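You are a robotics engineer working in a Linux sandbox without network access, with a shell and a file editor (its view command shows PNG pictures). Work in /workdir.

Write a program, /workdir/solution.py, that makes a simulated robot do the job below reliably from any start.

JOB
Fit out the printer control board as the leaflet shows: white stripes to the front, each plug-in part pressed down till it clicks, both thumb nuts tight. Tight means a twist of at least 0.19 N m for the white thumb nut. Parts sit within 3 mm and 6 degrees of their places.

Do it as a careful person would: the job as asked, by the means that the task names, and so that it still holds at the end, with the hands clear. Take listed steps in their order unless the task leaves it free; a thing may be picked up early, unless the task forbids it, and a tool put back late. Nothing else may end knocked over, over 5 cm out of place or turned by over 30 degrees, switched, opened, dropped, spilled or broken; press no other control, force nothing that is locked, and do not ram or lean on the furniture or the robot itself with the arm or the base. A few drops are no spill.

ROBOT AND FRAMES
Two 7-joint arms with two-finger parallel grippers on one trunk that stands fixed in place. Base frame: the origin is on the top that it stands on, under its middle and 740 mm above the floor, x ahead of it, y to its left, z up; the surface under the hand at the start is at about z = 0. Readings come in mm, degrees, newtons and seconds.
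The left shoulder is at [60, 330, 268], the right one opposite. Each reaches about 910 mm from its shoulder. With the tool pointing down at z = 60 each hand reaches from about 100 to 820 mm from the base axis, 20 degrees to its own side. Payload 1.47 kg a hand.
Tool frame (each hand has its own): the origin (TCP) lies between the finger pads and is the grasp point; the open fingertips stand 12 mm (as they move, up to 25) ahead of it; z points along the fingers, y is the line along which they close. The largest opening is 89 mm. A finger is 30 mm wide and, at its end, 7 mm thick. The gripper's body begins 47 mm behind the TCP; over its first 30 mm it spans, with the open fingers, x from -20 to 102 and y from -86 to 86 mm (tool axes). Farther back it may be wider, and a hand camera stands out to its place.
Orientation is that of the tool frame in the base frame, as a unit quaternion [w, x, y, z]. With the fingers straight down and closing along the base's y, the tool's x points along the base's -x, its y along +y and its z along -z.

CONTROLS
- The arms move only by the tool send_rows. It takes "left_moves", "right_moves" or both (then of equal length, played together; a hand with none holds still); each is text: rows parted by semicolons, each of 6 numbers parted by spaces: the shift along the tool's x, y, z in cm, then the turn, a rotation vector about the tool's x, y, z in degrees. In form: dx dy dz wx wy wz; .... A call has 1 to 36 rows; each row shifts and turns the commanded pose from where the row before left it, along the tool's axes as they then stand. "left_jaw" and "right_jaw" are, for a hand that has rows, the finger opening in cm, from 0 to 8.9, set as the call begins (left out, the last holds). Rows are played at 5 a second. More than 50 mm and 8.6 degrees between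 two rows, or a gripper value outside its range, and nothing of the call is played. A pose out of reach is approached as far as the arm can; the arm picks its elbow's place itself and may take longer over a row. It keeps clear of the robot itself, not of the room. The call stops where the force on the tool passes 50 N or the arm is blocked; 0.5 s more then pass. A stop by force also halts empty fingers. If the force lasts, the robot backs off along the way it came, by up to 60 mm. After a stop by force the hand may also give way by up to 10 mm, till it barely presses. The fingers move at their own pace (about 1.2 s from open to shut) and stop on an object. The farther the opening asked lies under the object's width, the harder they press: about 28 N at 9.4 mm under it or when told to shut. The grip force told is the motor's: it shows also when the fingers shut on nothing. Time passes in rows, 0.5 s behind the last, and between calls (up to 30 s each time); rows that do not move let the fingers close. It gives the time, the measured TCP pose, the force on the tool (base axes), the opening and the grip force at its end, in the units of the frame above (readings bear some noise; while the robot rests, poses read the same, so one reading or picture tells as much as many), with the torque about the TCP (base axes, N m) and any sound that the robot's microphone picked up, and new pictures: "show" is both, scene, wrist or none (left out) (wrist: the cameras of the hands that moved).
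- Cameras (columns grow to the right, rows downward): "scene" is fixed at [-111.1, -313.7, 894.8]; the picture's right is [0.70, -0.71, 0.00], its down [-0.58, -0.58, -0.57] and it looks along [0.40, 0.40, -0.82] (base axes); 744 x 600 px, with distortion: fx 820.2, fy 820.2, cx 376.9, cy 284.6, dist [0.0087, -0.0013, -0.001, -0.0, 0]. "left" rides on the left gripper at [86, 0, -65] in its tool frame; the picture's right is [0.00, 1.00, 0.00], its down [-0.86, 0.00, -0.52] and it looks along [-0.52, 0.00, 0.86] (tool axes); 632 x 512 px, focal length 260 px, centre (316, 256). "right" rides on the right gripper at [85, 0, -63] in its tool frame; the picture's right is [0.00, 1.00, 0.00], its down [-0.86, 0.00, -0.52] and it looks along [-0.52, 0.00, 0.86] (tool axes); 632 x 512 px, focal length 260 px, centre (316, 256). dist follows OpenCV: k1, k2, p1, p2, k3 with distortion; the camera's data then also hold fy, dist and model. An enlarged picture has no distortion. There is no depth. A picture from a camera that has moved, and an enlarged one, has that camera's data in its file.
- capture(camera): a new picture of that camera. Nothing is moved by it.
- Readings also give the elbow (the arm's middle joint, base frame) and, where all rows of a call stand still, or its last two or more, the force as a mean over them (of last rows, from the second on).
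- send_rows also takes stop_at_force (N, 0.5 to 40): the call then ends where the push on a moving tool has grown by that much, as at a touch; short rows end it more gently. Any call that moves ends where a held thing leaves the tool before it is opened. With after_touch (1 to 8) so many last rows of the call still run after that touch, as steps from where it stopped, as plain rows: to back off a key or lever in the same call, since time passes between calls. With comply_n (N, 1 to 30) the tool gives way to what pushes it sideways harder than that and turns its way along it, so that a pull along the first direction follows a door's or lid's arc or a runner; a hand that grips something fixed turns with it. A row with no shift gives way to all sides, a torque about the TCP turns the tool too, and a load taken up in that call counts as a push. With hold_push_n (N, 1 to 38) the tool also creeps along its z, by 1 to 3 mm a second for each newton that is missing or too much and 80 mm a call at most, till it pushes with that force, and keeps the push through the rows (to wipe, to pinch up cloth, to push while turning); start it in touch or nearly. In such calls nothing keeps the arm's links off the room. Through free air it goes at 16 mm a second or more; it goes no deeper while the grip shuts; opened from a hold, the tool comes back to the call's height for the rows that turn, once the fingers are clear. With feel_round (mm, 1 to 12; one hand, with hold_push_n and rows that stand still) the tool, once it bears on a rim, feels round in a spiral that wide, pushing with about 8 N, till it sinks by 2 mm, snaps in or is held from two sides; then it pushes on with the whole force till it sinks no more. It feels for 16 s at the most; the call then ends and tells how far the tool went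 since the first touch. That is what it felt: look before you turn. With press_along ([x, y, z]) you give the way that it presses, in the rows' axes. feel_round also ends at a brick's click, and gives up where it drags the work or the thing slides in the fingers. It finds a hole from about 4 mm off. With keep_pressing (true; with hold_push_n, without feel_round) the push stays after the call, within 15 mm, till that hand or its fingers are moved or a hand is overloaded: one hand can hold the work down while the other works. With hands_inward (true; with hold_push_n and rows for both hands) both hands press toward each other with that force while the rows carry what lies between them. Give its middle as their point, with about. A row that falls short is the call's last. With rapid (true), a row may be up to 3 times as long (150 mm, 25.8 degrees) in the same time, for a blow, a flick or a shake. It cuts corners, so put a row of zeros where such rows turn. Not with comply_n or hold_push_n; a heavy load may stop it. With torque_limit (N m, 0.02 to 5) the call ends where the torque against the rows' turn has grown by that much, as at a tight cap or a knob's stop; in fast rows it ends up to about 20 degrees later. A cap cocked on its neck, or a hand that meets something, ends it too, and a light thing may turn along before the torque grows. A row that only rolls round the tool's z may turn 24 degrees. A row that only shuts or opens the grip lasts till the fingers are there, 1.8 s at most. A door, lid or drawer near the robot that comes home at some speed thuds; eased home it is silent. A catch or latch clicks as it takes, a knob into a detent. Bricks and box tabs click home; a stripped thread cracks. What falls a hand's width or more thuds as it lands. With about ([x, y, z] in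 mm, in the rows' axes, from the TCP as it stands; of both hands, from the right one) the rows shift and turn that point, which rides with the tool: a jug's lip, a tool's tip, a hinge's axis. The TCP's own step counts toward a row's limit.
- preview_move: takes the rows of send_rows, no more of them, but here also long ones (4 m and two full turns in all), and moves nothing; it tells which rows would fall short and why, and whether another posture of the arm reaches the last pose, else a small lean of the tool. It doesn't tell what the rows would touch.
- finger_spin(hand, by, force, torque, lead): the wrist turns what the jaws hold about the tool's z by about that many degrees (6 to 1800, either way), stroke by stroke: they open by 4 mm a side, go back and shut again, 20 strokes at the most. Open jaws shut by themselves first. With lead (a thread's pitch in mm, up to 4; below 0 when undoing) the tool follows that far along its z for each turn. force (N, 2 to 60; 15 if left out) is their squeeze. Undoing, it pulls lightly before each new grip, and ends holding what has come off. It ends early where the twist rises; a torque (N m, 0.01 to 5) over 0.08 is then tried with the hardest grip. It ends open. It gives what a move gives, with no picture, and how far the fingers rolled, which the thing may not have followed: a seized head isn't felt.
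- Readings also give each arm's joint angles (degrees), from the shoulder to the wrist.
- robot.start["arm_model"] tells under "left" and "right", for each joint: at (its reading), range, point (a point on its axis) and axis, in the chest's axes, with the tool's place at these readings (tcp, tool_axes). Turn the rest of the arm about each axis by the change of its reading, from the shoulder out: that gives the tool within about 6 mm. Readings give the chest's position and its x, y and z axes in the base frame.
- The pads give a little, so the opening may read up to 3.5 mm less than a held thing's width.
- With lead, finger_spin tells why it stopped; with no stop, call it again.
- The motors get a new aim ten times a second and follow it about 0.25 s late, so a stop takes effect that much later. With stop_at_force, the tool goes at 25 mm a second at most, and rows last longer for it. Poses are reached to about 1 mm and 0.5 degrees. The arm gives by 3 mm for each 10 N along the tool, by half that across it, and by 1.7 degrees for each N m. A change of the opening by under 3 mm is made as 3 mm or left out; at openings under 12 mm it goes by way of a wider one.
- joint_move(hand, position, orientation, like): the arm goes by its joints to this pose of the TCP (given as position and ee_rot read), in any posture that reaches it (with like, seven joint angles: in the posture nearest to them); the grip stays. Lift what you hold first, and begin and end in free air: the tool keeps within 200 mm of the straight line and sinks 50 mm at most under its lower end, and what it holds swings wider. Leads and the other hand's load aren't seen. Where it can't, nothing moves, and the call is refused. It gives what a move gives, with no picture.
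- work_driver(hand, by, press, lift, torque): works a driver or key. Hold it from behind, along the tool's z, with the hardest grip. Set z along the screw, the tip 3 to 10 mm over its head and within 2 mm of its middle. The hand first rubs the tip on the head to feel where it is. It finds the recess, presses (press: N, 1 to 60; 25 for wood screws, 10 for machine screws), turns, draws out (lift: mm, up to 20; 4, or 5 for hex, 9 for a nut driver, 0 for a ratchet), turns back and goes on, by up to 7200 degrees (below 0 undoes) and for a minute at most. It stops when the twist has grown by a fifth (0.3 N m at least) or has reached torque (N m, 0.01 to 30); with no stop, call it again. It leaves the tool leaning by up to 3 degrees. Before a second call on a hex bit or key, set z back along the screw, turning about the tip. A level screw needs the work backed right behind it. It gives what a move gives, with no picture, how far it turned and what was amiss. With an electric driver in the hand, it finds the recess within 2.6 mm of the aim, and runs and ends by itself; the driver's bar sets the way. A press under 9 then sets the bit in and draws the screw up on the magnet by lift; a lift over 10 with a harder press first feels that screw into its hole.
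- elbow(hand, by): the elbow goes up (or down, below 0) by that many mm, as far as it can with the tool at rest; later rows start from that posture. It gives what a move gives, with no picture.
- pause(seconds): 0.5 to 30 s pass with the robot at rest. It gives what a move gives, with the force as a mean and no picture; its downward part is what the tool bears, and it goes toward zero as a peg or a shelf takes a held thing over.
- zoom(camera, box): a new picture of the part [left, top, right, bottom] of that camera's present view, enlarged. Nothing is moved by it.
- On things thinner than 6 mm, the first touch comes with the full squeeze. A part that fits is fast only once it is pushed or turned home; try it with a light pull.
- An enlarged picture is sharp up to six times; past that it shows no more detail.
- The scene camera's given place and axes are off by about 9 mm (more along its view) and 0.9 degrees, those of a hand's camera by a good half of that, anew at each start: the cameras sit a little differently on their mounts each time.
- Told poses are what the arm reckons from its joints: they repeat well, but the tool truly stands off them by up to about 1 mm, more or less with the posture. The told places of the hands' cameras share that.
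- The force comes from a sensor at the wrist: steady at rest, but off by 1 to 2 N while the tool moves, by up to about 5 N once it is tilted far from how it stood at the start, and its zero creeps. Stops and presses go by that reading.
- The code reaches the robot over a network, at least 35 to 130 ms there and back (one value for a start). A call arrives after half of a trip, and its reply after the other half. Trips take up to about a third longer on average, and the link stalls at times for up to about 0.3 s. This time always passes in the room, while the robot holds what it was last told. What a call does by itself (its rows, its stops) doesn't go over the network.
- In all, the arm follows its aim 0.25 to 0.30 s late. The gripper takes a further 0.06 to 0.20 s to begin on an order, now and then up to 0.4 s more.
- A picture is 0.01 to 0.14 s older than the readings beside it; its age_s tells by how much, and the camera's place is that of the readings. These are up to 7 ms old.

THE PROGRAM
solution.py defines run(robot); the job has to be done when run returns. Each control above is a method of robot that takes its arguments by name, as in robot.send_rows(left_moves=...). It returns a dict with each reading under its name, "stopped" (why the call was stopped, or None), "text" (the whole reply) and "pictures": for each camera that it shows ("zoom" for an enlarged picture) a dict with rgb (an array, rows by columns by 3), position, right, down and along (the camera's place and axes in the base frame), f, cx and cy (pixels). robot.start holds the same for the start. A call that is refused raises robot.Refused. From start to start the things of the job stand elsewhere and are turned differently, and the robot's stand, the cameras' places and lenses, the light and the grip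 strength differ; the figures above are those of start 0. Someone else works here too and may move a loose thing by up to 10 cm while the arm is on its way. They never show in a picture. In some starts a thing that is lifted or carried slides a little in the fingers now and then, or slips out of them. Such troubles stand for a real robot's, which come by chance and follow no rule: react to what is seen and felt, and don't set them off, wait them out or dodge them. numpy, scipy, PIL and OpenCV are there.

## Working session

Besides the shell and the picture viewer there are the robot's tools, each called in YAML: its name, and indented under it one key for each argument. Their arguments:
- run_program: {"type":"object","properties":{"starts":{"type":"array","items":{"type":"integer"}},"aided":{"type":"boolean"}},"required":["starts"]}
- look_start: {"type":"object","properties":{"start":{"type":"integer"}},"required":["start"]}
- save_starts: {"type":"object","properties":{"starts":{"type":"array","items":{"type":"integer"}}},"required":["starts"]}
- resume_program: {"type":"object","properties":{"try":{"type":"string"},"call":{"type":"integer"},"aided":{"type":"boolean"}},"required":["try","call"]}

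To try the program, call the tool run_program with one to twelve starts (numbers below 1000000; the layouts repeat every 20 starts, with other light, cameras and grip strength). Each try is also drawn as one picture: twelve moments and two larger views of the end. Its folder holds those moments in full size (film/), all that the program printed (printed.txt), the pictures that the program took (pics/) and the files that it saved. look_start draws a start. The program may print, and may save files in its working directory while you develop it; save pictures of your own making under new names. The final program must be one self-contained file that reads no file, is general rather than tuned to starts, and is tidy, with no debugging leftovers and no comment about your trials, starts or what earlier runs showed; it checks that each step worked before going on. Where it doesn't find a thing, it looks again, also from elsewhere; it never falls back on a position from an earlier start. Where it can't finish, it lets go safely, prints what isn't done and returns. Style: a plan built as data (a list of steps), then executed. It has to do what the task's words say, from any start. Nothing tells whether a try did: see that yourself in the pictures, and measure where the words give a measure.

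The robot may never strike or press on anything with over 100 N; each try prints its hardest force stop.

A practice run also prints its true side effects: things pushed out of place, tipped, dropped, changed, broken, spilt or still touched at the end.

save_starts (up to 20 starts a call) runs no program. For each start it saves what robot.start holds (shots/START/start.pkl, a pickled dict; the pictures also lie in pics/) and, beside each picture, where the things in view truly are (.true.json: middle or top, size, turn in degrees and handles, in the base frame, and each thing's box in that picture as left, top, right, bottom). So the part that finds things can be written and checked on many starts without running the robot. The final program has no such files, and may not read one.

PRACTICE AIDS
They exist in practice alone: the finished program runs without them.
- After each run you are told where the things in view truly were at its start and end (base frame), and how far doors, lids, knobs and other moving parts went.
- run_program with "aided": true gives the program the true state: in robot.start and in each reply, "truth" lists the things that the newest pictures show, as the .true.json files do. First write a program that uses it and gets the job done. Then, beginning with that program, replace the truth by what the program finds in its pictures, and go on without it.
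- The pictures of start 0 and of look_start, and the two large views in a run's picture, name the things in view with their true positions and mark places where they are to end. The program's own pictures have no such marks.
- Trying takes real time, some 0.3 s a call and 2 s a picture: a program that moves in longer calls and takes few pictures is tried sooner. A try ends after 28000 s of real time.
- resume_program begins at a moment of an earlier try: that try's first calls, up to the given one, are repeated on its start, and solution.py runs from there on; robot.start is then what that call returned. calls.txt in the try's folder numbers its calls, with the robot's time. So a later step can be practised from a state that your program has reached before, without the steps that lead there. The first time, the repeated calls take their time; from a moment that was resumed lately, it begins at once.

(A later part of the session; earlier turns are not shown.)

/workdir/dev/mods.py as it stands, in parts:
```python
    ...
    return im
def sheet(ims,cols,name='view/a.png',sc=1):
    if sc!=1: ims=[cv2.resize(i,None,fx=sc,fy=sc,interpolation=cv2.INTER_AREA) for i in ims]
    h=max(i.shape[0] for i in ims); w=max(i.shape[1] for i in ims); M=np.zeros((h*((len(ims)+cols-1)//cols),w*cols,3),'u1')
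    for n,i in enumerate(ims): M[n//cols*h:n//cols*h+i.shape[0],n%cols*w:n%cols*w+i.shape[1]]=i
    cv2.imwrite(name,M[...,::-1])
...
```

```bash
cd /workdir; cat dev/src/70_grips.py; cat dev/src/75_hands.py
```

```text
# ---------------------------------------------------------------- grips

Grip = namedtuple("Grip", "tool width contact")
PAD = np.float32([(-15, -30), (15, -30), (15, 0), (-15, 0)])


def grip_on(kind, along, camera_side, tip):
    """The tool's pose in the thing's frame, with the fingertips at tip's level and centred on what they enclose."""
    axes, spans = tool_frame(along, camera_side, tip), []
    for solid in kind.shape.solids:
        corners = carry(inverse(axes), solid.corners)
        outline = cv2.convexHull(np.float32(corners[:, ::2]))
        if cv2.intersectConvexConvex(outline, PAD * np.float32((1.045, 1)) + np.float32((0, 0.7)))[0] > 0.2:
            covered = cv2.intersectConvexConvex(outline, PAD - np.float32((0, 1.2)))[0]
            spans.append((corners[:, 1].min(), corners[:, 1].max(), covered))
    low, high, area = np.transpose(spans or [(0, 0, 0)])
    width = high.max() - low.min()
    contact = min(area[low < low.min() + 0.3].sum(), area[high > high.max() - 0.3].sum())
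    return Grip(axes @ shift(0, (low.min() + high.max()) / 2, -tip_reach(width)), width, contact)


@functools.cache
def head_grips(kind):
    """Grips from above, closing front to back: those in which a part is fitted."""
    return [grip_on(kind, -Z, carry(turn(Z, bearing), X), (x, 0, z))
            for x, z in kind.head for bearing in range(0, 360, min(kind.period, 180))]


@functools.cache
def foot_grips(kind):
    """Grips from the side or from below that leave the head free for the other hand."""
    grips = []
    for side, slope in itertools.product((X, -X, Y, -Y), range(0, 91 * bool(kind.waist), 15)):
        lean = turn(np.cross(Z, side), slope)
        along, camera_side = carry(lean, -side), carry(lean, -Z)
        reach = kind.shape.corners @ side
        for depth in [*(reach.min() + np.array([-3, 0.4, 1.2, 2.5, 4.5, 7, 10])), -FINGER_HALF_WIDTH]:
            tip = side * depth + Z * kind.waist + camera_side * FINGER_HALF_WIDTH
            grips.append(grip_on(kind, along, camera_side, tip))
    return [grip for grip in grips if grip.contact > 10 and grip.width < WIDEST - 12]


def proper_grips(kind):
    return head_grips(kind) + foot_grips(kind)


def shifting_grips(thing, random):
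    """A medley of grips, to take a thing to where it can be gripped better. Askew ones count for less."""
    kind, up, grips = thing.kind, thing.pose[2, :3], []
    axes = [axis for axis in (X, -X, Y, -Y, Z, -Z) if abs(axis @ up) < 0.7]
    for askew in np.repeat((0, 1), 700):
        axis = axes[random.integers(len(axes))]
        yaw, tilt, lean, height = random.uniform(-1, 1, 4) * random.random(4) * (60, 25, 75, 9)
        closing = carry(turn(up, askew * yaw) @ turn(np.cross(up, axis), askew * tilt), axis)
        along = carry(turn(closing, lean), unit(closing * (closing @ up) - up))
        camera_side = np.cross(closing, along)
        tip = kind.shape.middle + unit(np.cross(closing, up)) * random.uniform(-1.15, 1.15) * kind.shape.radius
        lowest = tip @ up - FINGER_HALF_WIDTH * abs(camera_side @ up) - 18 * abs(closing @ up)
        lift = (kind.shape.corners @ up).min() + 1.3 + abs(height) - lowest
        grip = grip_on(kind, along, camera_side, tip + up * lift)
        if grip.contact > 4 and grip.width < WIDEST - 12:
            grips.append(grip._replace(contact=min(grip.contact, 100) / (1 + angle_between(axis, closing) / 5)))
    return grips


def grips_from_above(thing, grips):
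    """Those of the grips in which the hand comes from about above, with its fingers clear of the table."""
    return [grip for grip in grips if angle_between((thing.pose @ grip.tool)[:3, 2], -Z) < 62
            and carry(thing.pose @ grip.tool, finger_balls(grip.width)[:, :3])[:, 2].min() > 1.2]


def held(kind, grip, seen):
    """The thing in the tool's frame, once the pads have squared it up. Before that, it was seen at a pose there."""
    load = Thing(kind, inverse(grip.tool))
    load.pose = shift((carry(seen, kind.shape.middle) - load.middle) * (1, 0, 1)) @ load.pose
    return load


def finger_room(room, tool, width, gap, without):
    """How far the fingers stay from other things as they come in with a gap on each side, and close."""
    way_in = np.array([tool @ shift(0, 0, -back) for back in (0, 12, 25)])
    balls = np.r_[placed_balls(way_in, finger_balls(width + 2 * gap)), placed_balls(tool[None], finger_balls(width))]
    return room.finger_clearance(balls, without)


def free_head_grips(giver):
    """The grips in which the other hand could take the giver's load by its head."""
    kind, fingers, grips = giver.load.kind, fingers_shape(giver.opening), []
    for grip, raised in itertools.product(head_grips(kind), (0, 1.5)):
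        tool = giver.load.pose @ grip.tool @ shift(0, 0, -raised)
        points = np.concatenate([carry(tool, finger_balls(grip.width + wider)[:, :3]) for wider in (0, 7, 14)])
        if angle_between(tool[:3, 2], Z) > 75 and tool[0, 2] > -0.3 and fingers.distance(points).min() > 1.8:
            grips.append(grip._replace(tool=grip.tool @ shift(0, 0, -raised)))
    return [grip for grip in grips if apart(grip.tool, grips[0].tool)[0] < 0.5]


# ---------------------------------------------------------------- picking up, passing on and putting down

HOVER = 60
DRAG_FORCE = 8  # N
Pick = namedtuple("Pick", "approach grip gap")


class Hands:
    """Picks things up, passes them from hand to hand and puts them down."""

    def __init__(self, rig, lookout):
        self.rig, self.lookout, self.room = rig, lookout, rig.room
        self.misses = 0

    def plan_pick(self, thing, grips, arms, from_here=False):
        """The best of the grips for which there is room, or None. After misses it also tries others."""
        options, grips = [], grips_from_above(thing, grips)
        for rank, grip in enumerate(grips):
            tool = thing.pose @ grip.tool
            if from_here and apart(arms[0].pose, tool)[1] > 35:
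                continue
            for gap in (6, 3):
                if finger_room(self.room, tool, grip.width, gap, [thing]) > (1 if from_here else 1.5):
                    cost = angle_between(tool[:3, 2], -Z) / 20 + 40 / grip.contact + 6 / gap + rank / len(grips) / 2
                    options.append((cost + min(self.misses, 2) * self.rig.random.random(), tool, grip, gap))
                    break
        options.sort(key=lambda option: option[0])
        plan = None
        for first in range(0, len(options), 12):
            costs, tools, fitting, gaps = zip(*options[first:first + 12])
            if plan and (from_here or plan.approach.cost < costs[0] + 5):
                break
            strokes = [[tool @ shift(0, 0, -HOVER), tool] for tool in tools]
            opening = max(grip.width for grip in fitting) + (10 if from_here else 16)
            best = self.rig.best_approach(arms, strokes, costs, opening, 1 if from_here else 14)
            if best and not (plan and plan.approach.cost < best.cost):
                plan = Pick(best, fitting[best.choice], gaps[best.choice])
        return plan

    def pick(self, thing, grips):
        """Takes the thing in one of these grips. False if there is no room for any."""
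        rig, kind, name = self.rig, thing.kind, thing.kind.name
        plan = self.plan_pick(thing, grips, rig.arms)
        if not plan:
            return False
        arm = plan.approach.arm
        rig.get_to(plan.approach, plan.grip.width + 2 * plan.gap)
        arm.shunned.append(arm.joints)
        seen = self.lookout.scan(arm, thing.middle, 60, lambda other: other is thing or other.quality < SURE, kind)
        if thing not in seen:
            thing.quality, self.room.last_seen[kind] = 0, thing.middle
        plan = thing.quality and thing.kind is kind and self.plan_pick(thing, grips, [arm], from_here=True)
        if not plan:
            raise Trouble(f"the {name} does not lie where and as it did")
        (above, tool), grip = plan.approach.poses, plan.grip
        log("pick", arm.name, difference(np.eye(4), grip.tool), np.round(grip[1:], 1), plan.gap)
        rig.glide(arm, above, tool @ shift(0, 0, -22), opening=grip.width + 2 * plan.gap)
        stopped = rig.glide(arm, tool, pace=4, stop_at_force=7)["stopped"]
        if apart(arm.pose, tool)[0] > (1.3 if stopped else 2):
            raise Trouble(f"the fingers met something on their way to the {name}")
        arm.shunned.pop()
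        rig.set_jaws(arm, 0)
        log(" closed", arm.opening, arm.force, difference(tool, arm.pose))
        if abs(arm.opening - grip.width) > 2:
            rig.set_jaws(arm, grip.width + 2 * plan.gap)
            raise Trouble(f"the fingers did not get a proper hold of the {name}")
        self.room.things.remove(thing)
        arm.load = held(kind, grip, inverse(arm.pose) @ thing.pose)
        rig.glide(arm, above, pace=12)
        self.lookout.find_load(arm)
        return True

    def pick_up(self, kind, count):
        """Picks up a thing of this kind by its head or its foot. Where there is no room for that, it makes some."""
        things, grips = self.lookout.find(kind, count), proper_grips(kind)
        thing = things[0]
        if self.misses % 4 == 3:
            self.misses += 1
            if self.shift_away(thing):
                return
        if self.pick(thing, grips):
            return
        for arm in itertools.islice(self.lookout.circle(thing.middle), 5 if self.misses % 2 else 2):
            self.lookout.scan(arm, thing.middle, 80, lambda other: True, kind)
            if thing not in self.lookout.loose(kind) or self.pick(thing, grips):
                return
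        if not (self.shift_away(thing) or any(self.pick(other, grips) for other in things[1:])
                or any(map(self.shift_away, self.room.neighbours(thing)))):
            if thing.is_doubtful() or self.misses % 4 == 2:
                self.lookout.find(kind, len(things) + 1)
            raise Trouble(f"there is no room for the fingers at the {kind.name}")

    def shift_away(self, thing):
        """Drags the thing, takes it in any grip, or pushes it; after a miss, in another order. False if none works."""
        ways = [lambda: not thing.is_raised() and self.slide(thing, drags=True),
                lambda: self.pick(thing, shifting_grips(thing, self.rig.random)),
                lambda: self.slide(thing, drags=False)]
        first = (self.misses + (thing.kind not in (BRIDGE, RED_FUSE, BLUE_FUSE))) % len(ways)
        return any(way() for way in ways[first:] + ways[:first])

    def handiness(self, hands):
        """How handy it is to have a hand (a set of balls) at each of some places: clear of all, and near the middle."""
        gaps = np.minimum(self.room.clearance(hands, floor=-100).min(-1), gap_between(hands, self.rig.stand) - 45)
        return np.minimum(gaps, 30) / 5 - np.linalg.norm(hands[..., :2].mean(-2) - (290, 0), axis=-1) / 100

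    def free_shifts(self, thing):
        """The level shifts along which a thing can slide off another or to more room for the hand, best first."""
        hull = thing.corners[ConvexHull(thing.corners[:, :2]).vertices]
        rim = np.linspace(hull, np.roll(hull, 1, 0), int(thing.kind.shape.radius / 8) + 1).reshape(-1, 3)
        rim[:, 2] = thing.corners[:, 2].min() + 4.5
        ways = [(self.lookout.board.pose @ turn(Z, bearing))[:, 0] * (1, 1, 0, 0) for bearing in range(0, 360, 15)]
        shifts = np.array([np.outer(range(0, 190 if thing.is_raised() else 130, 6), way) for way in ways])

        def gaps(balls):
            return self.room.clearance(balls + shifts[:, :, None], [thing], floor=-100).min(2)

        gains, usable = np.full(shifts.shape[:2], -99.0), grips_from_above(thing, proper_grips(thing.kind))
        if thing.is_raised():
            places = thing.middle + 0.85 * shifts[..., :3]
            gains = 3.0 * (np.apply_along_axis(self.room.ground, 2, places, thing.kind) == 0)
        for grip in [] if thing.is_raised() else usable[::len(usable) // 5 + 1]:
            fingers, hand = (placed_balls((thing.pose @ grip.tool)[None], balls(grip.width + 12))[0]
                             for balls in (finger_balls, hand_balls))
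            gains = np.maximum(gains, np.minimum(gaps(fingers[::2]), 8) / 2 + self.handiness(hand + shifts[:, :, None]))
        gains -= np.linalg.norm(shifts, axis=2) / 80 + gains[0, 0]
        way = gaps(as_balls(rim))
        gains[np.minimum.accumulate(way, axis=1) < min(way[0, 0], 3) - (2.5 if thing.is_raised() else 0.5)] = 0
        return [shifts[index, gains[index].argmax(), :3]
                for index in np.argsort(-gains.max(1)) if gains[index].max() > 0.3]

    def sliding_tools(self, thing, way, drags):
        """Poses, with their costs, that set the shut fingertips on top of a thing or behind it."""
        heights, square = thing.corners[:, 2], heading(self.lookout.board.pose[:3, 0])
        spot = np.r_[thing.middle[:2], heights.max() + 1 if drags else heights.min() + 3.7]
        backs = np.outer(np.arange(0, thing.kind.shape.radius + 50, 2), -way)
        for lean, bearing, roll in itertools.product((0, 15, 30, 42), range(0, 360, 45), range(0, 360, 90)):
            tool = turn(Z, square + bearing) @ turn(Y, lean) @ turn(Z, roll) @ DOWN
            skin = carry(tool, finger_balls(0)[:, :3])
            tip = skin[skin[:, 2] < skin[:, 2].min() + 0.1].mean(0)
            for aside in (0,) if drags else (0, -5, 5):
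                place = spot - tip + np.cross(Z, way) * aside
                if not drags:
                    place += next((back for back in backs if thing.distance(skin + place + back).min() > 4), backs[-1])
                yield lean / 20 + abs(aside) / 10, shift(place) @ tool

    def plan_slide(self, thing, drags):
        """An approach in which the shut fingers slide the thing to a handier place, or None."""
        start, balls, margin = thing.pose, finger_balls(0), 1.5 if drags else 0.7

        def promise(by):
            thing.pose = shift(by) @ start
            plan = self.plan_pick(thing, proper_grips(thing.kind), self.rig.arms)
            thing.pose = start
            return bool(plan) + min(self.misses, 2) * self.rig.random.random()

        def is_free(tool, by):
            steps = [*np.linspace(0 * by, by, int(np.linalg.norm(by) // 10) + 2), Z * 12]
            poses = (shift(step) @ tool for step in steps)
            return all(self.room.finger_clearance(placed_balls(pose[None], balls), [thing]) > margin for pose in poses)

        shifts = self.free_shifts(thing)
        for by in shifts if thing.is_raised() else sorted(shifts[:5], key=promise, reverse=True):
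            options = [(cost, [shift(0, 0, 12) @ tool @ shift(0, 0, -HOVER), tool, shift(by) @ tool])
                       for cost, tool in self.sliding_tools(thing, unit(by), drags) if is_free(tool, by)]
            approach = options and self.rig.best_approach(
                self.rig.arms, [stroke for _, stroke in options], [cost for cost, _ in options], 0, 6)
            if approach:
                return approach
        return None

    def slide(self, thing, drags):
        """Drags the thing by its top, or pushes it from behind. False if there is no room for that."""
        rig, approach, start = self.rig, self.plan_slide(thing, drags), thing.middle
        if not approach:
            return False
        arm, (_, tool, end) = approach.arm, approach.poses
        log("slide", arm.name, thing.middle, (end - tool)[:3, 3], tool[:3, 2], tool[:3, 0], drags)
        rig.get_to(approach, 0)
        rig.glide(arm, shift(0, 0, 12) @ tool, pace=12, stop_at_force=6)
        free, legs = arm.force, int(apart(tool, end)[0] // 20) + 1
        rig.glide(arm, shift(0, 0, -4 * drags) @ tool, pace=2, stop_at_force=4)
        for leg in [0 * Z] * 2 * drags + [(end - tool)[:3, 3] / legs] * legs:
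            log(" on it", arm.pose[:3, 3] - tool[:3, 3], arm.force - free)
            sink = drags * (DRAG_FORCE - (arm.force - free)[2]) / 3.5
            astray = abs(arm.pose[2, 3] - tool[2, 3]) > (3.5 if drags else 1.5)
            goal = shift(leg - Z * sink) @ arm.aim
            if astray or rig.glide(arm, goal, pace=4, stop_at_force=15 if drags else 8)["stopped"]:
                break
        thing.pose, thing.shots = shift((arm.pose - tool)[:3, 3] * (1, 1, 0)) @ thing.pose, ()
        rig.glide(arm, shift(0, 0, 14) @ arm.aim, shift(0, 0, 14) @ arm.aim @ shift(0, 0, -HOVER), pace=12)
        if not drags:
            self.room.forget(thing)
        for arm in itertools.islice(self.lookout.circle(thing.middle), 1):
            self.lookout.scan(arm, thing.middle, 150, lambda other: other is thing, thing.kind)
        if any(np.linalg.norm(other.middle - start) < 5 for other in self.lookout.loose(thing.kind)):
            raise Trouble(f"the {thing.kind.name} did not slide")
        return True

    def free_places(self, radius):
        """Places (cost, x, y) in front of the robot where a thing of this radius would lie well clear of all else."""
        places = np.array([(x, y, 12, 0) for x in range(170, 461, 25) for y in range(-300, 301, 25)], float)
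        free = self.room.clearance(places, floor=-100) - radius
        costs = -self.handiness(places[:, None] + (0, 0, 80, 70)) - np.minimum(free, 45) / 8
        return sorted((cost, x, y) for cost, (x, y), gap in zip(costs, places[:, :2], free) if gap > 12)

    def put_down(self, arm):
        """Lays the load on a free spot, turned so that it can be picked up well."""
        rig, load = self.rig, arm.load
        kind, back = load.kind, -load.pose[2, :3]
        up = max(rest_ups(kind), key=lambda up: up @ back)
        lying = aligning(up if angle_between(up, back) < 40 else back, Z) @ shift(-kind.shape.middle)
        hand = carry(lying @ inverse(load.pose), finger_balls(arm.opening)[:, :3])
        lying = shift(0, 0, 0.3 - min(carry(lying, kind.shape.corners)[:, 2].min(), hand[:, 2].min() - 1)) @ lying
        places = self.free_places(min(kind.shape.radius, 30))[:24:2]
        poses = [(cost, shift(x, y, 0) @ turn(Z, yaw) @ lying) for cost, x, y in places for yaw in range(0, 360, 45)]
        poses = [(cost, pose) for cost, pose in poses
                 if self.room.clearance(as_balls(carry(pose, kind.shape.corners)), floor=-100).min() > 12]
        strokes = [[shift(0, 0, HOVER) @ pose @ inverse(load.pose), pose @ inverse(load.pose)] for _, pose in poses]
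        costs = [cost for cost, _ in poses]
        ranked = poses and rig.approaches(arm, strokes, costs, other_body=rig.other(arm).column, seeds=6)
        if not ranked:
            raise Trouble(f"there is no free spot for the {kind.name}")
        handy = (approach for approach in ranked[:10]
                 if self.plan_pick(Thing(kind, poses[approach.choice][1]), proper_grips(kind), rig.arms))
        approach = next(handy, ranked[0])
        log("put down", arm.name, poses[approach.choice][1][:3, 3])
        rig.get_to(approach)
        rig.glide(arm, shift(0, 0, 18) @ approach.poses[1], pace=12)
        rig.glide(arm, shift(0, 0, -1.5) @ approach.poses[1], pace=2, stop_at_force=4)
        self.let_go(arm, Thing(kind, arm.pose @ load.pose, SURE - 0.1), 6)

    def let_go(self, arm, thing, gap):
        arm.load = None
        self.room.things.append(thing)
        self.rig.set_jaws(arm, arm.opening + 2 * gap)
        self.rig.glide(arm, arm.aim @ shift(0, 0, -HOVER), pace=12)

    def plan_meeting(self, giver, grips):
        """Approaches for both arms to where they meet, low over the table and leaning away from each other."""
        rig, taker = self.rig, self.rig.other(giver)
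        hold = inverse(giver.load.pose)
        middle = giver.load.kind.shape.middle
        to_giver = -hold[:3, 2]
        toward = unit(Z - to_giver)
        up = unit(Z + to_giver) if to_giver[2] > -0.9 else hold[:3, 0]
        up = unit(up - toward * (up @ toward))
        axes = frame(np.array([np.cross(toward, up), toward, up]))
        options = rig.random.uniform((180, -140, 80, -50, -25, -20), (400, 140, 135, 50, 10, 20), (300, 6))
        parts = [shift(x, y, z) @ turn(Z, 90 - 90 * taker.side + yaw) @ turn(X, tilt) @ turn(Y, roll)
                 @ axes @ shift(-middle) for x, y, z, yaw, tilt, roll in options]
        ground = options[:, :3] * (1, 1, 0) + Z * 5
        costs = (options[:, 2] / 45 - np.clip(self.lookout.board.distance(ground), 0, 70) / 20
                 - np.clip(self.room.distance_to_things(ground), 0, 40) / 40)
        offers = rig.approaches(giver, [[part @ hold, part @ hold @ shift(0, 0, -45)] for part in parts], costs,
                                other_body=taker.column, seeds=6)[:120]

        def reaches(offers, body, seeds):
            strokes = [[parts[offer.choice] @ grip.tool @ shift(0, 0, -back) for back in (45, 0)]
                       for offer in offers for grip in grips]
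            costs = np.repeat([offer.cost for offer in offers], len(grips))
            return rig.approaches(taker, strokes, costs, grips[0].width + 14, body, seeds) if strokes else []

        for rough in reaches(offers, giver.column, 6)[:10]:
            offer = offers[rough.choice // len(grips)]
            body = np.concatenate([giver.column] + [balls[0] for balls in giver.balls(offer.posture[None])[:3]])
            for reach in reaches([offer], body, 30):
                if reach.cost < rough.cost + 3:
                    return offer, reach
        raise Trouble("the hands find no place to meet")

    def pass_on(self, giver):
        """The other hand takes the load by its head."""
        rig, taker, kind = self.rig, self.rig.other(giver), giver.load.kind
        grips = free_head_grips(giver)
        offer, reach = self.plan_meeting(giver, grips)
        log("meet", round(offer.cost, 1), offer.poses[0][:3, 3], offer.poses[0][:3, 2], round(reach.cost, 1), reach.choice)
        rig.get_to(offer)
        rig.set_jaws(taker, grips[reach.choice].width + 14)
        rig.travel(reach)
        part = self.lookout.find_load(giver, taker)[0]
        grip = min(free_head_grips(giver), key=lambda grip: apart(reach.poses[1], part @ grip.tool)[1], default=None)
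        if not grip or apart(reach.poses[1], part @ grip.tool)[1] > 25:
            raise Trouble(f"the {kind.name} lies otherwise in the fingers than it seemed")
        tool = part @ grip.tool
        rig.glide(taker, tool @ shift(0, 0, -20))
        rig.glide(taker, tool, pace=4, stop_at_force=5)
        if apart(taker.pose, tool)[0] > 2.5:
            raise Trouble(f"the fingers met something on their way to the {kind.name}")
        rig.set_jaws(taker, 0)
        log(" closed", taker.opening, round(grip.width, 1), taker.force, giver.force, difference(tool, taker.pose))
        if abs(taker.opening - grip.width) > 2:
            rig.set_jaws(taker, grip.width + 14)
            raise Trouble(f"the fingers did not get a proper hold of the {kind.name}")
        taker.load, giver.load = held(kind, grip, inverse(taker.pose) @ part), None
        rig.set_jaws(giver, giver.opening + 14)
        rig.glide(giver, giver.aim @ shift(0, 0, -45), pace=12)
        self.lookout.find_load(taker, giver)
```

```bash
cd /workdir; awk '$1>=495' runs/063_start74/calls.txt | awk '{printf "%s:%s:%s ", $1,$2,$4}' | fold -w 200; echo; ls runs/063_start74/pics | grep png | sort -n | tail -22 | tr '\n' ' '
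```

```text
495:741.7:joint_move 496:744.0:joint_move 497:746.1:send_rows 498:748.5:joint_move 499:750.1:joint_move 500:750.2:capture 501:750.3:zoom 502:755.1:send_rows 503:756.9:send_rows 504:758.1:send_rows 505
:759.9:send_rows 506:760.0:zoom 507:763.3:joint_move 508:765.3:send_rows 509:767.2:joint_move 510:767.2:zoom 511:767.3:zoom 512:768.4:send_rows 513:770.2:send_rows 514:771.6:send_rows 515:772.8:send_r
ows 516:774.2:send_rows 517:774.3:zoom 518:774.4:zoom 519:775.8:joint_move 520:778.5:joint_move 521:780.5:joint_move 522:781.5:joint_move 523:782.9:send_rows 524:784.1:send_rows 525:784.2:zoom 526:787
.1:send_rows 527:789.1:joint_move 528:791.0:joint_move 529:792.8:joint_move 530:792.9:zoom 531:793.0:zoom 532:807.1:send_rows 533:808.8:send_rows 534:809.6:send_rows 535:809.6:zoom 536:810.6:send_rows
 537:811.7:joint_move 538:811.8:zoom 539:811.8:zoom 540:825.0:send_rows 541:826.6:send_rows 542:834.1:send_rows 543:834.9:send_rows 544:835.7:send_rows 545:836.5:send_rows 546:837.3:send_rows 547:838.
1:send_rows 548:838.9:send_rows 549:840.9:send_rows 550:842.7:send_rows 551:842.8:zoom 552:844.4:send_rows 553:846.6:joint_move 554:848.7:joint_move 555:850.9:joint_move 556:850.9:capture 557:851.1:zo
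om 558:854.8:send_rows 559:856.6:send_rows 560:858.0:send_rows 561:859.8:send_rows 562:861.3:pause 563:862.8:joint_move 564:865.0:joint_move 565:867.0:send_rows 566:868.5:joint_move 567:869.5:joint_mo
ve 568:869.6:capture 569:869.8:zoom 570:870.2:zoom 571:874.5:send_rows 572:876.5:joint_move 573:876.6:capture 574:876.7:zoom 575:880.7:send_rows 576:882.5:send_rows 577:883.9:send_rows 578:885.5:send_
rows 579:885.6:zoom 580:889.0:pause 581:891.4:pause 582:893.7:pause 583:896.1:pause 584:898.4:pause 585:900.7:pause 586:903.0:pause 587:905.4:pause 588:907.8:pause 589:910.1:pause 590:912.5:pause 591:
914.7:pause 592:917.1:pause 593:919.5:pause 594:921.8:pause 595:924.1:pause 596:926.5:pause 597:928.9:pause 598:931.2:pause 599:933.6:joint_move 600:935.0:send_rows 601:937.8:send_rows 602:938.8:send_
rows 603:940.6:send_rows 604:943.2:joint_move 605:944.7:joint_move 
548_left.png 549_zoom.png 555_zoom.png 559_zoom.png 560_zoom.png 566_zoom.png 567_zoom.png 574_zoom.png 579_zoom.png 580_zoom.png 585_zoom.png 588_zoom.png 589_zoom.png 601_zoom.png 607_right.png 608_zoom.png 619_right.png 620_zoom.png 621_zoom.png 624_right.png 625_zoom.png 630_zoom.png 
```

```bash
cd /workdir; cat > /tmp/sh.py <<'EOF'
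import sys, cv2, numpy as np, glob
d=sys.argv[1]; ims=[]
for n in sys.argv[2:]:
    f=glob.glob(f'runs/{d}/pics/{n}_*.png')[0]; im=cv2.imread(f); s=400/max(im.shape[:2]); im=cv2.resize(im,None,fx=s,fy=s,interpolation=cv2.INTER_AREA)
    t=np.zeros((400,400,3),'u1'); t[:im.shape[0],:im.shape[1]]=(255*(im/255)**.8); cv2.putText(t,n,(4,18),0,.6,(0,255,255),2); ims.append(t)
while len(ims)%3: ims.append(np.zeros_like(ims[0]))
cv2.imwrite('view/a.png',np.vstack([np.hstack(ims[i:i+3]) for i in range(0,len(ims),3)]))
EOF
python3 /tmp/sh.py 063_start74 607 608 619 620 625 630; cp view/a.png view/a74.png; grep -n pause runs/063_start71/calls.txt | awk '{printf "%s(%s) ", $1,$2}'; echo;  ls runs/063_start71/pics | grep png | sort -n | tail -150 | sed 's/.png//' | tr '\n' ' '
```

```text
149:149(194.9) 496:496(704.9) 688:688(978.3) 718:718(1031.0) 731:731(1060.6) 764:764(1131.8) 857:857(1284.5) 871:871(1319.7) 902:902(1405.4) 931:931(1460.3) 956:956(1509.4) 971:971(1547.0) 994:994(1593.3) 1020:1020(1641.4) 1041:1041(1684.8) 1073:1073(1743.8) 1089:1089(1782.3) 1100:1100(1822.3) 
887_zoom 891_right 892_zoom 893_zoom 894_zoom 897_right 898_zoom 899_zoom 902_right 903_zoom 904_zoom 905_zoom 906_zoom 914_left 915_zoom 916_zoom 920_left 921_zoom 922_zoom 928_right 929_zoom 930_zoom 935_left 936_zoom 937_zoom 941_left 942_zoom 943_zoom 947_left 948_zoom 949_zoom 953_left 954_zoom 955_zoom 956_zoom 960_right 961_zoom 962_zoom 971_left 972_zoom 973_zoom 974_zoom 978_left 979_zoom 980_zoom 983_left 984_zoom 985_zoom 990_left 991_zoom 992_zoom 1000_right 1001_zoom 1002_zoom 1003_zoom 1006_right 1007_zoom 1008_zoom 1010_zoom 1011_zoom 1016_left 1017_zoom 1018_zoom 1024_right 1025_zoom 1026_zoom 1027_zoom 1031_right 1032_zoom 1033_zoom 1037_right 1038_zoom 1039_zoom 1040_zoom 1044_left 1045_zoom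 1046_zoom 1048_zoom 1055_right 1056_zoom 1057_zoom 1065_left 1066_zoom 1067_zoom 1071_left 1072_zoom 1073_zoom 1076_left 1077_zoom 1078_zoom 1081_left 1082_zoom 1083_zoom 1088_left 1089_zoom 1090_zoom 1095_left 1096_zoom 1097_zoom 1100_left 1101_zoom 1102_zoom 1105_left 1110_left 1111_zoom 1112_zoom 1113_zoom 1117_left 1118_zoom 1119_zoom 1122_left 1123_zoom 1124_zoom 1128_left 1129_zoom 1130_zoom 1135_left 1136_zoom 1137_zoom 1143_left 1144_zoom 1145_zoom 1152_right 1153_zoom 1154_zoom 1158_right 1159_zoom 1164_zoom 1165_zoom 1178_right 1179_zoom 1182_right 1183_zoom 1188_zoom 1194_zoom 1204_zoom 1207_right 1208_zoom 1213_zoom 1217_zoom 1222_zoom 1223_zoom 1233_zoom 1255_zoom 1259_right 1260_zoom 1265_zoom 1270_zoom 1280_zoom 1297_zoom 
```

View /workdir/view/a74.png

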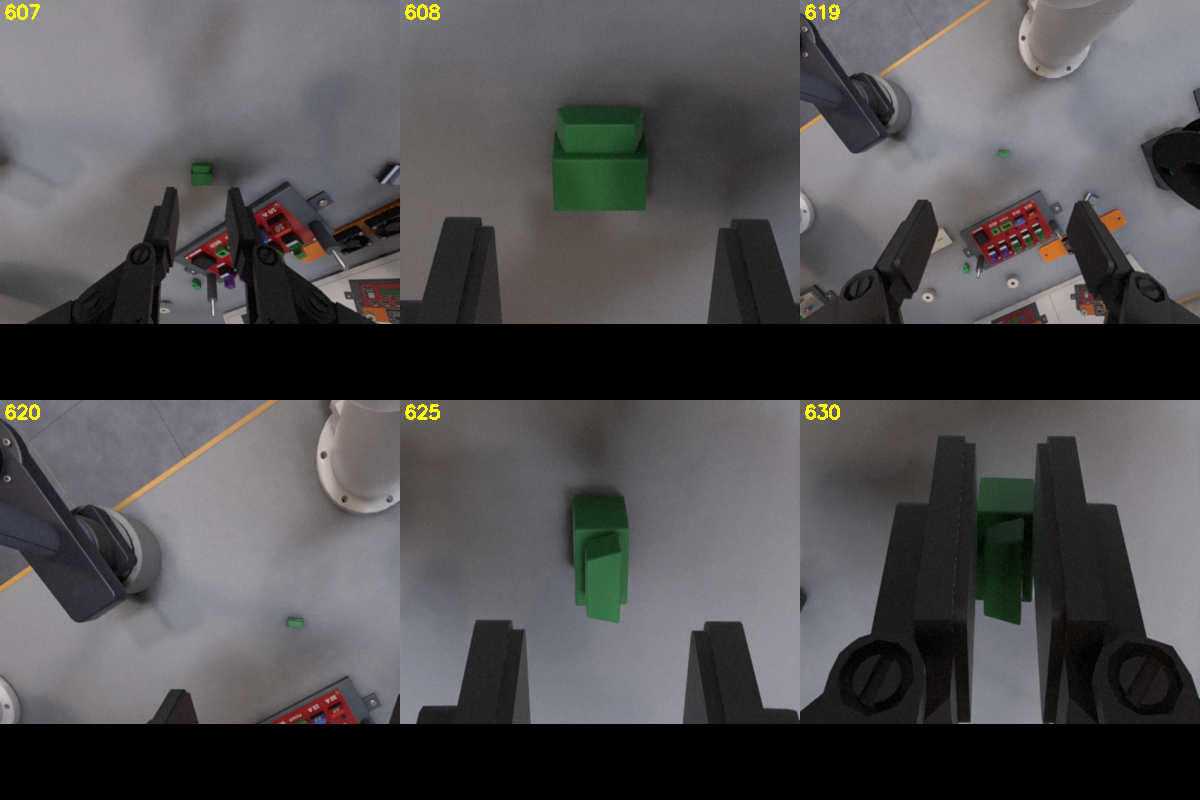

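```bash
cd /workdir; ls runs/063_start71/pics | grep png | sort -n | awk -F_ '$1>=725 && $1<=890' | sed 's/.png//' | tr '\n' ' '; python3 /tmp/sh.py 063_start71 920 921 922 1095 1096 1105 1152 1153 1159
```

```text
725_zoom 730_right 731_zoom 736_zoom 737_zoom 747_right 748_zoom 749_zoom 753_left 754_zoom 755_zoom 756_zoom 759_left 760_zoom 761_zoom 765_left 766_zoom 767_zoom 770_left 771_zoom 772_zoom 778_right 779_zoom 780_zoom 784_right 785_zoom 786_zoom 791_right 792_zoom 793_zoom 794_zoom 798_left 799_zoom 800_zoom 805_left 806_zoom 807_zoom 811_left 812_zoom 813_zoom 814_zoom 818_left 819_zoom 820_zoom 825_right 826_zoom 827_zoom 832_left 833_zoom 834_zoom 838_left 839_zoom 840_zoom 844_left 845_zoom 846_zoom 850_right 851_zoom 852_zoom 855_right 856_zoom 857_zoom 858_zoom 861_right 862_zoom 863_zoom 866_right 867_zoom 868_zoom 872_left 873_zoom 874_zoom 879_left 880_zoom 881_zoom 885_left 886_zoom 887_zoom 
```

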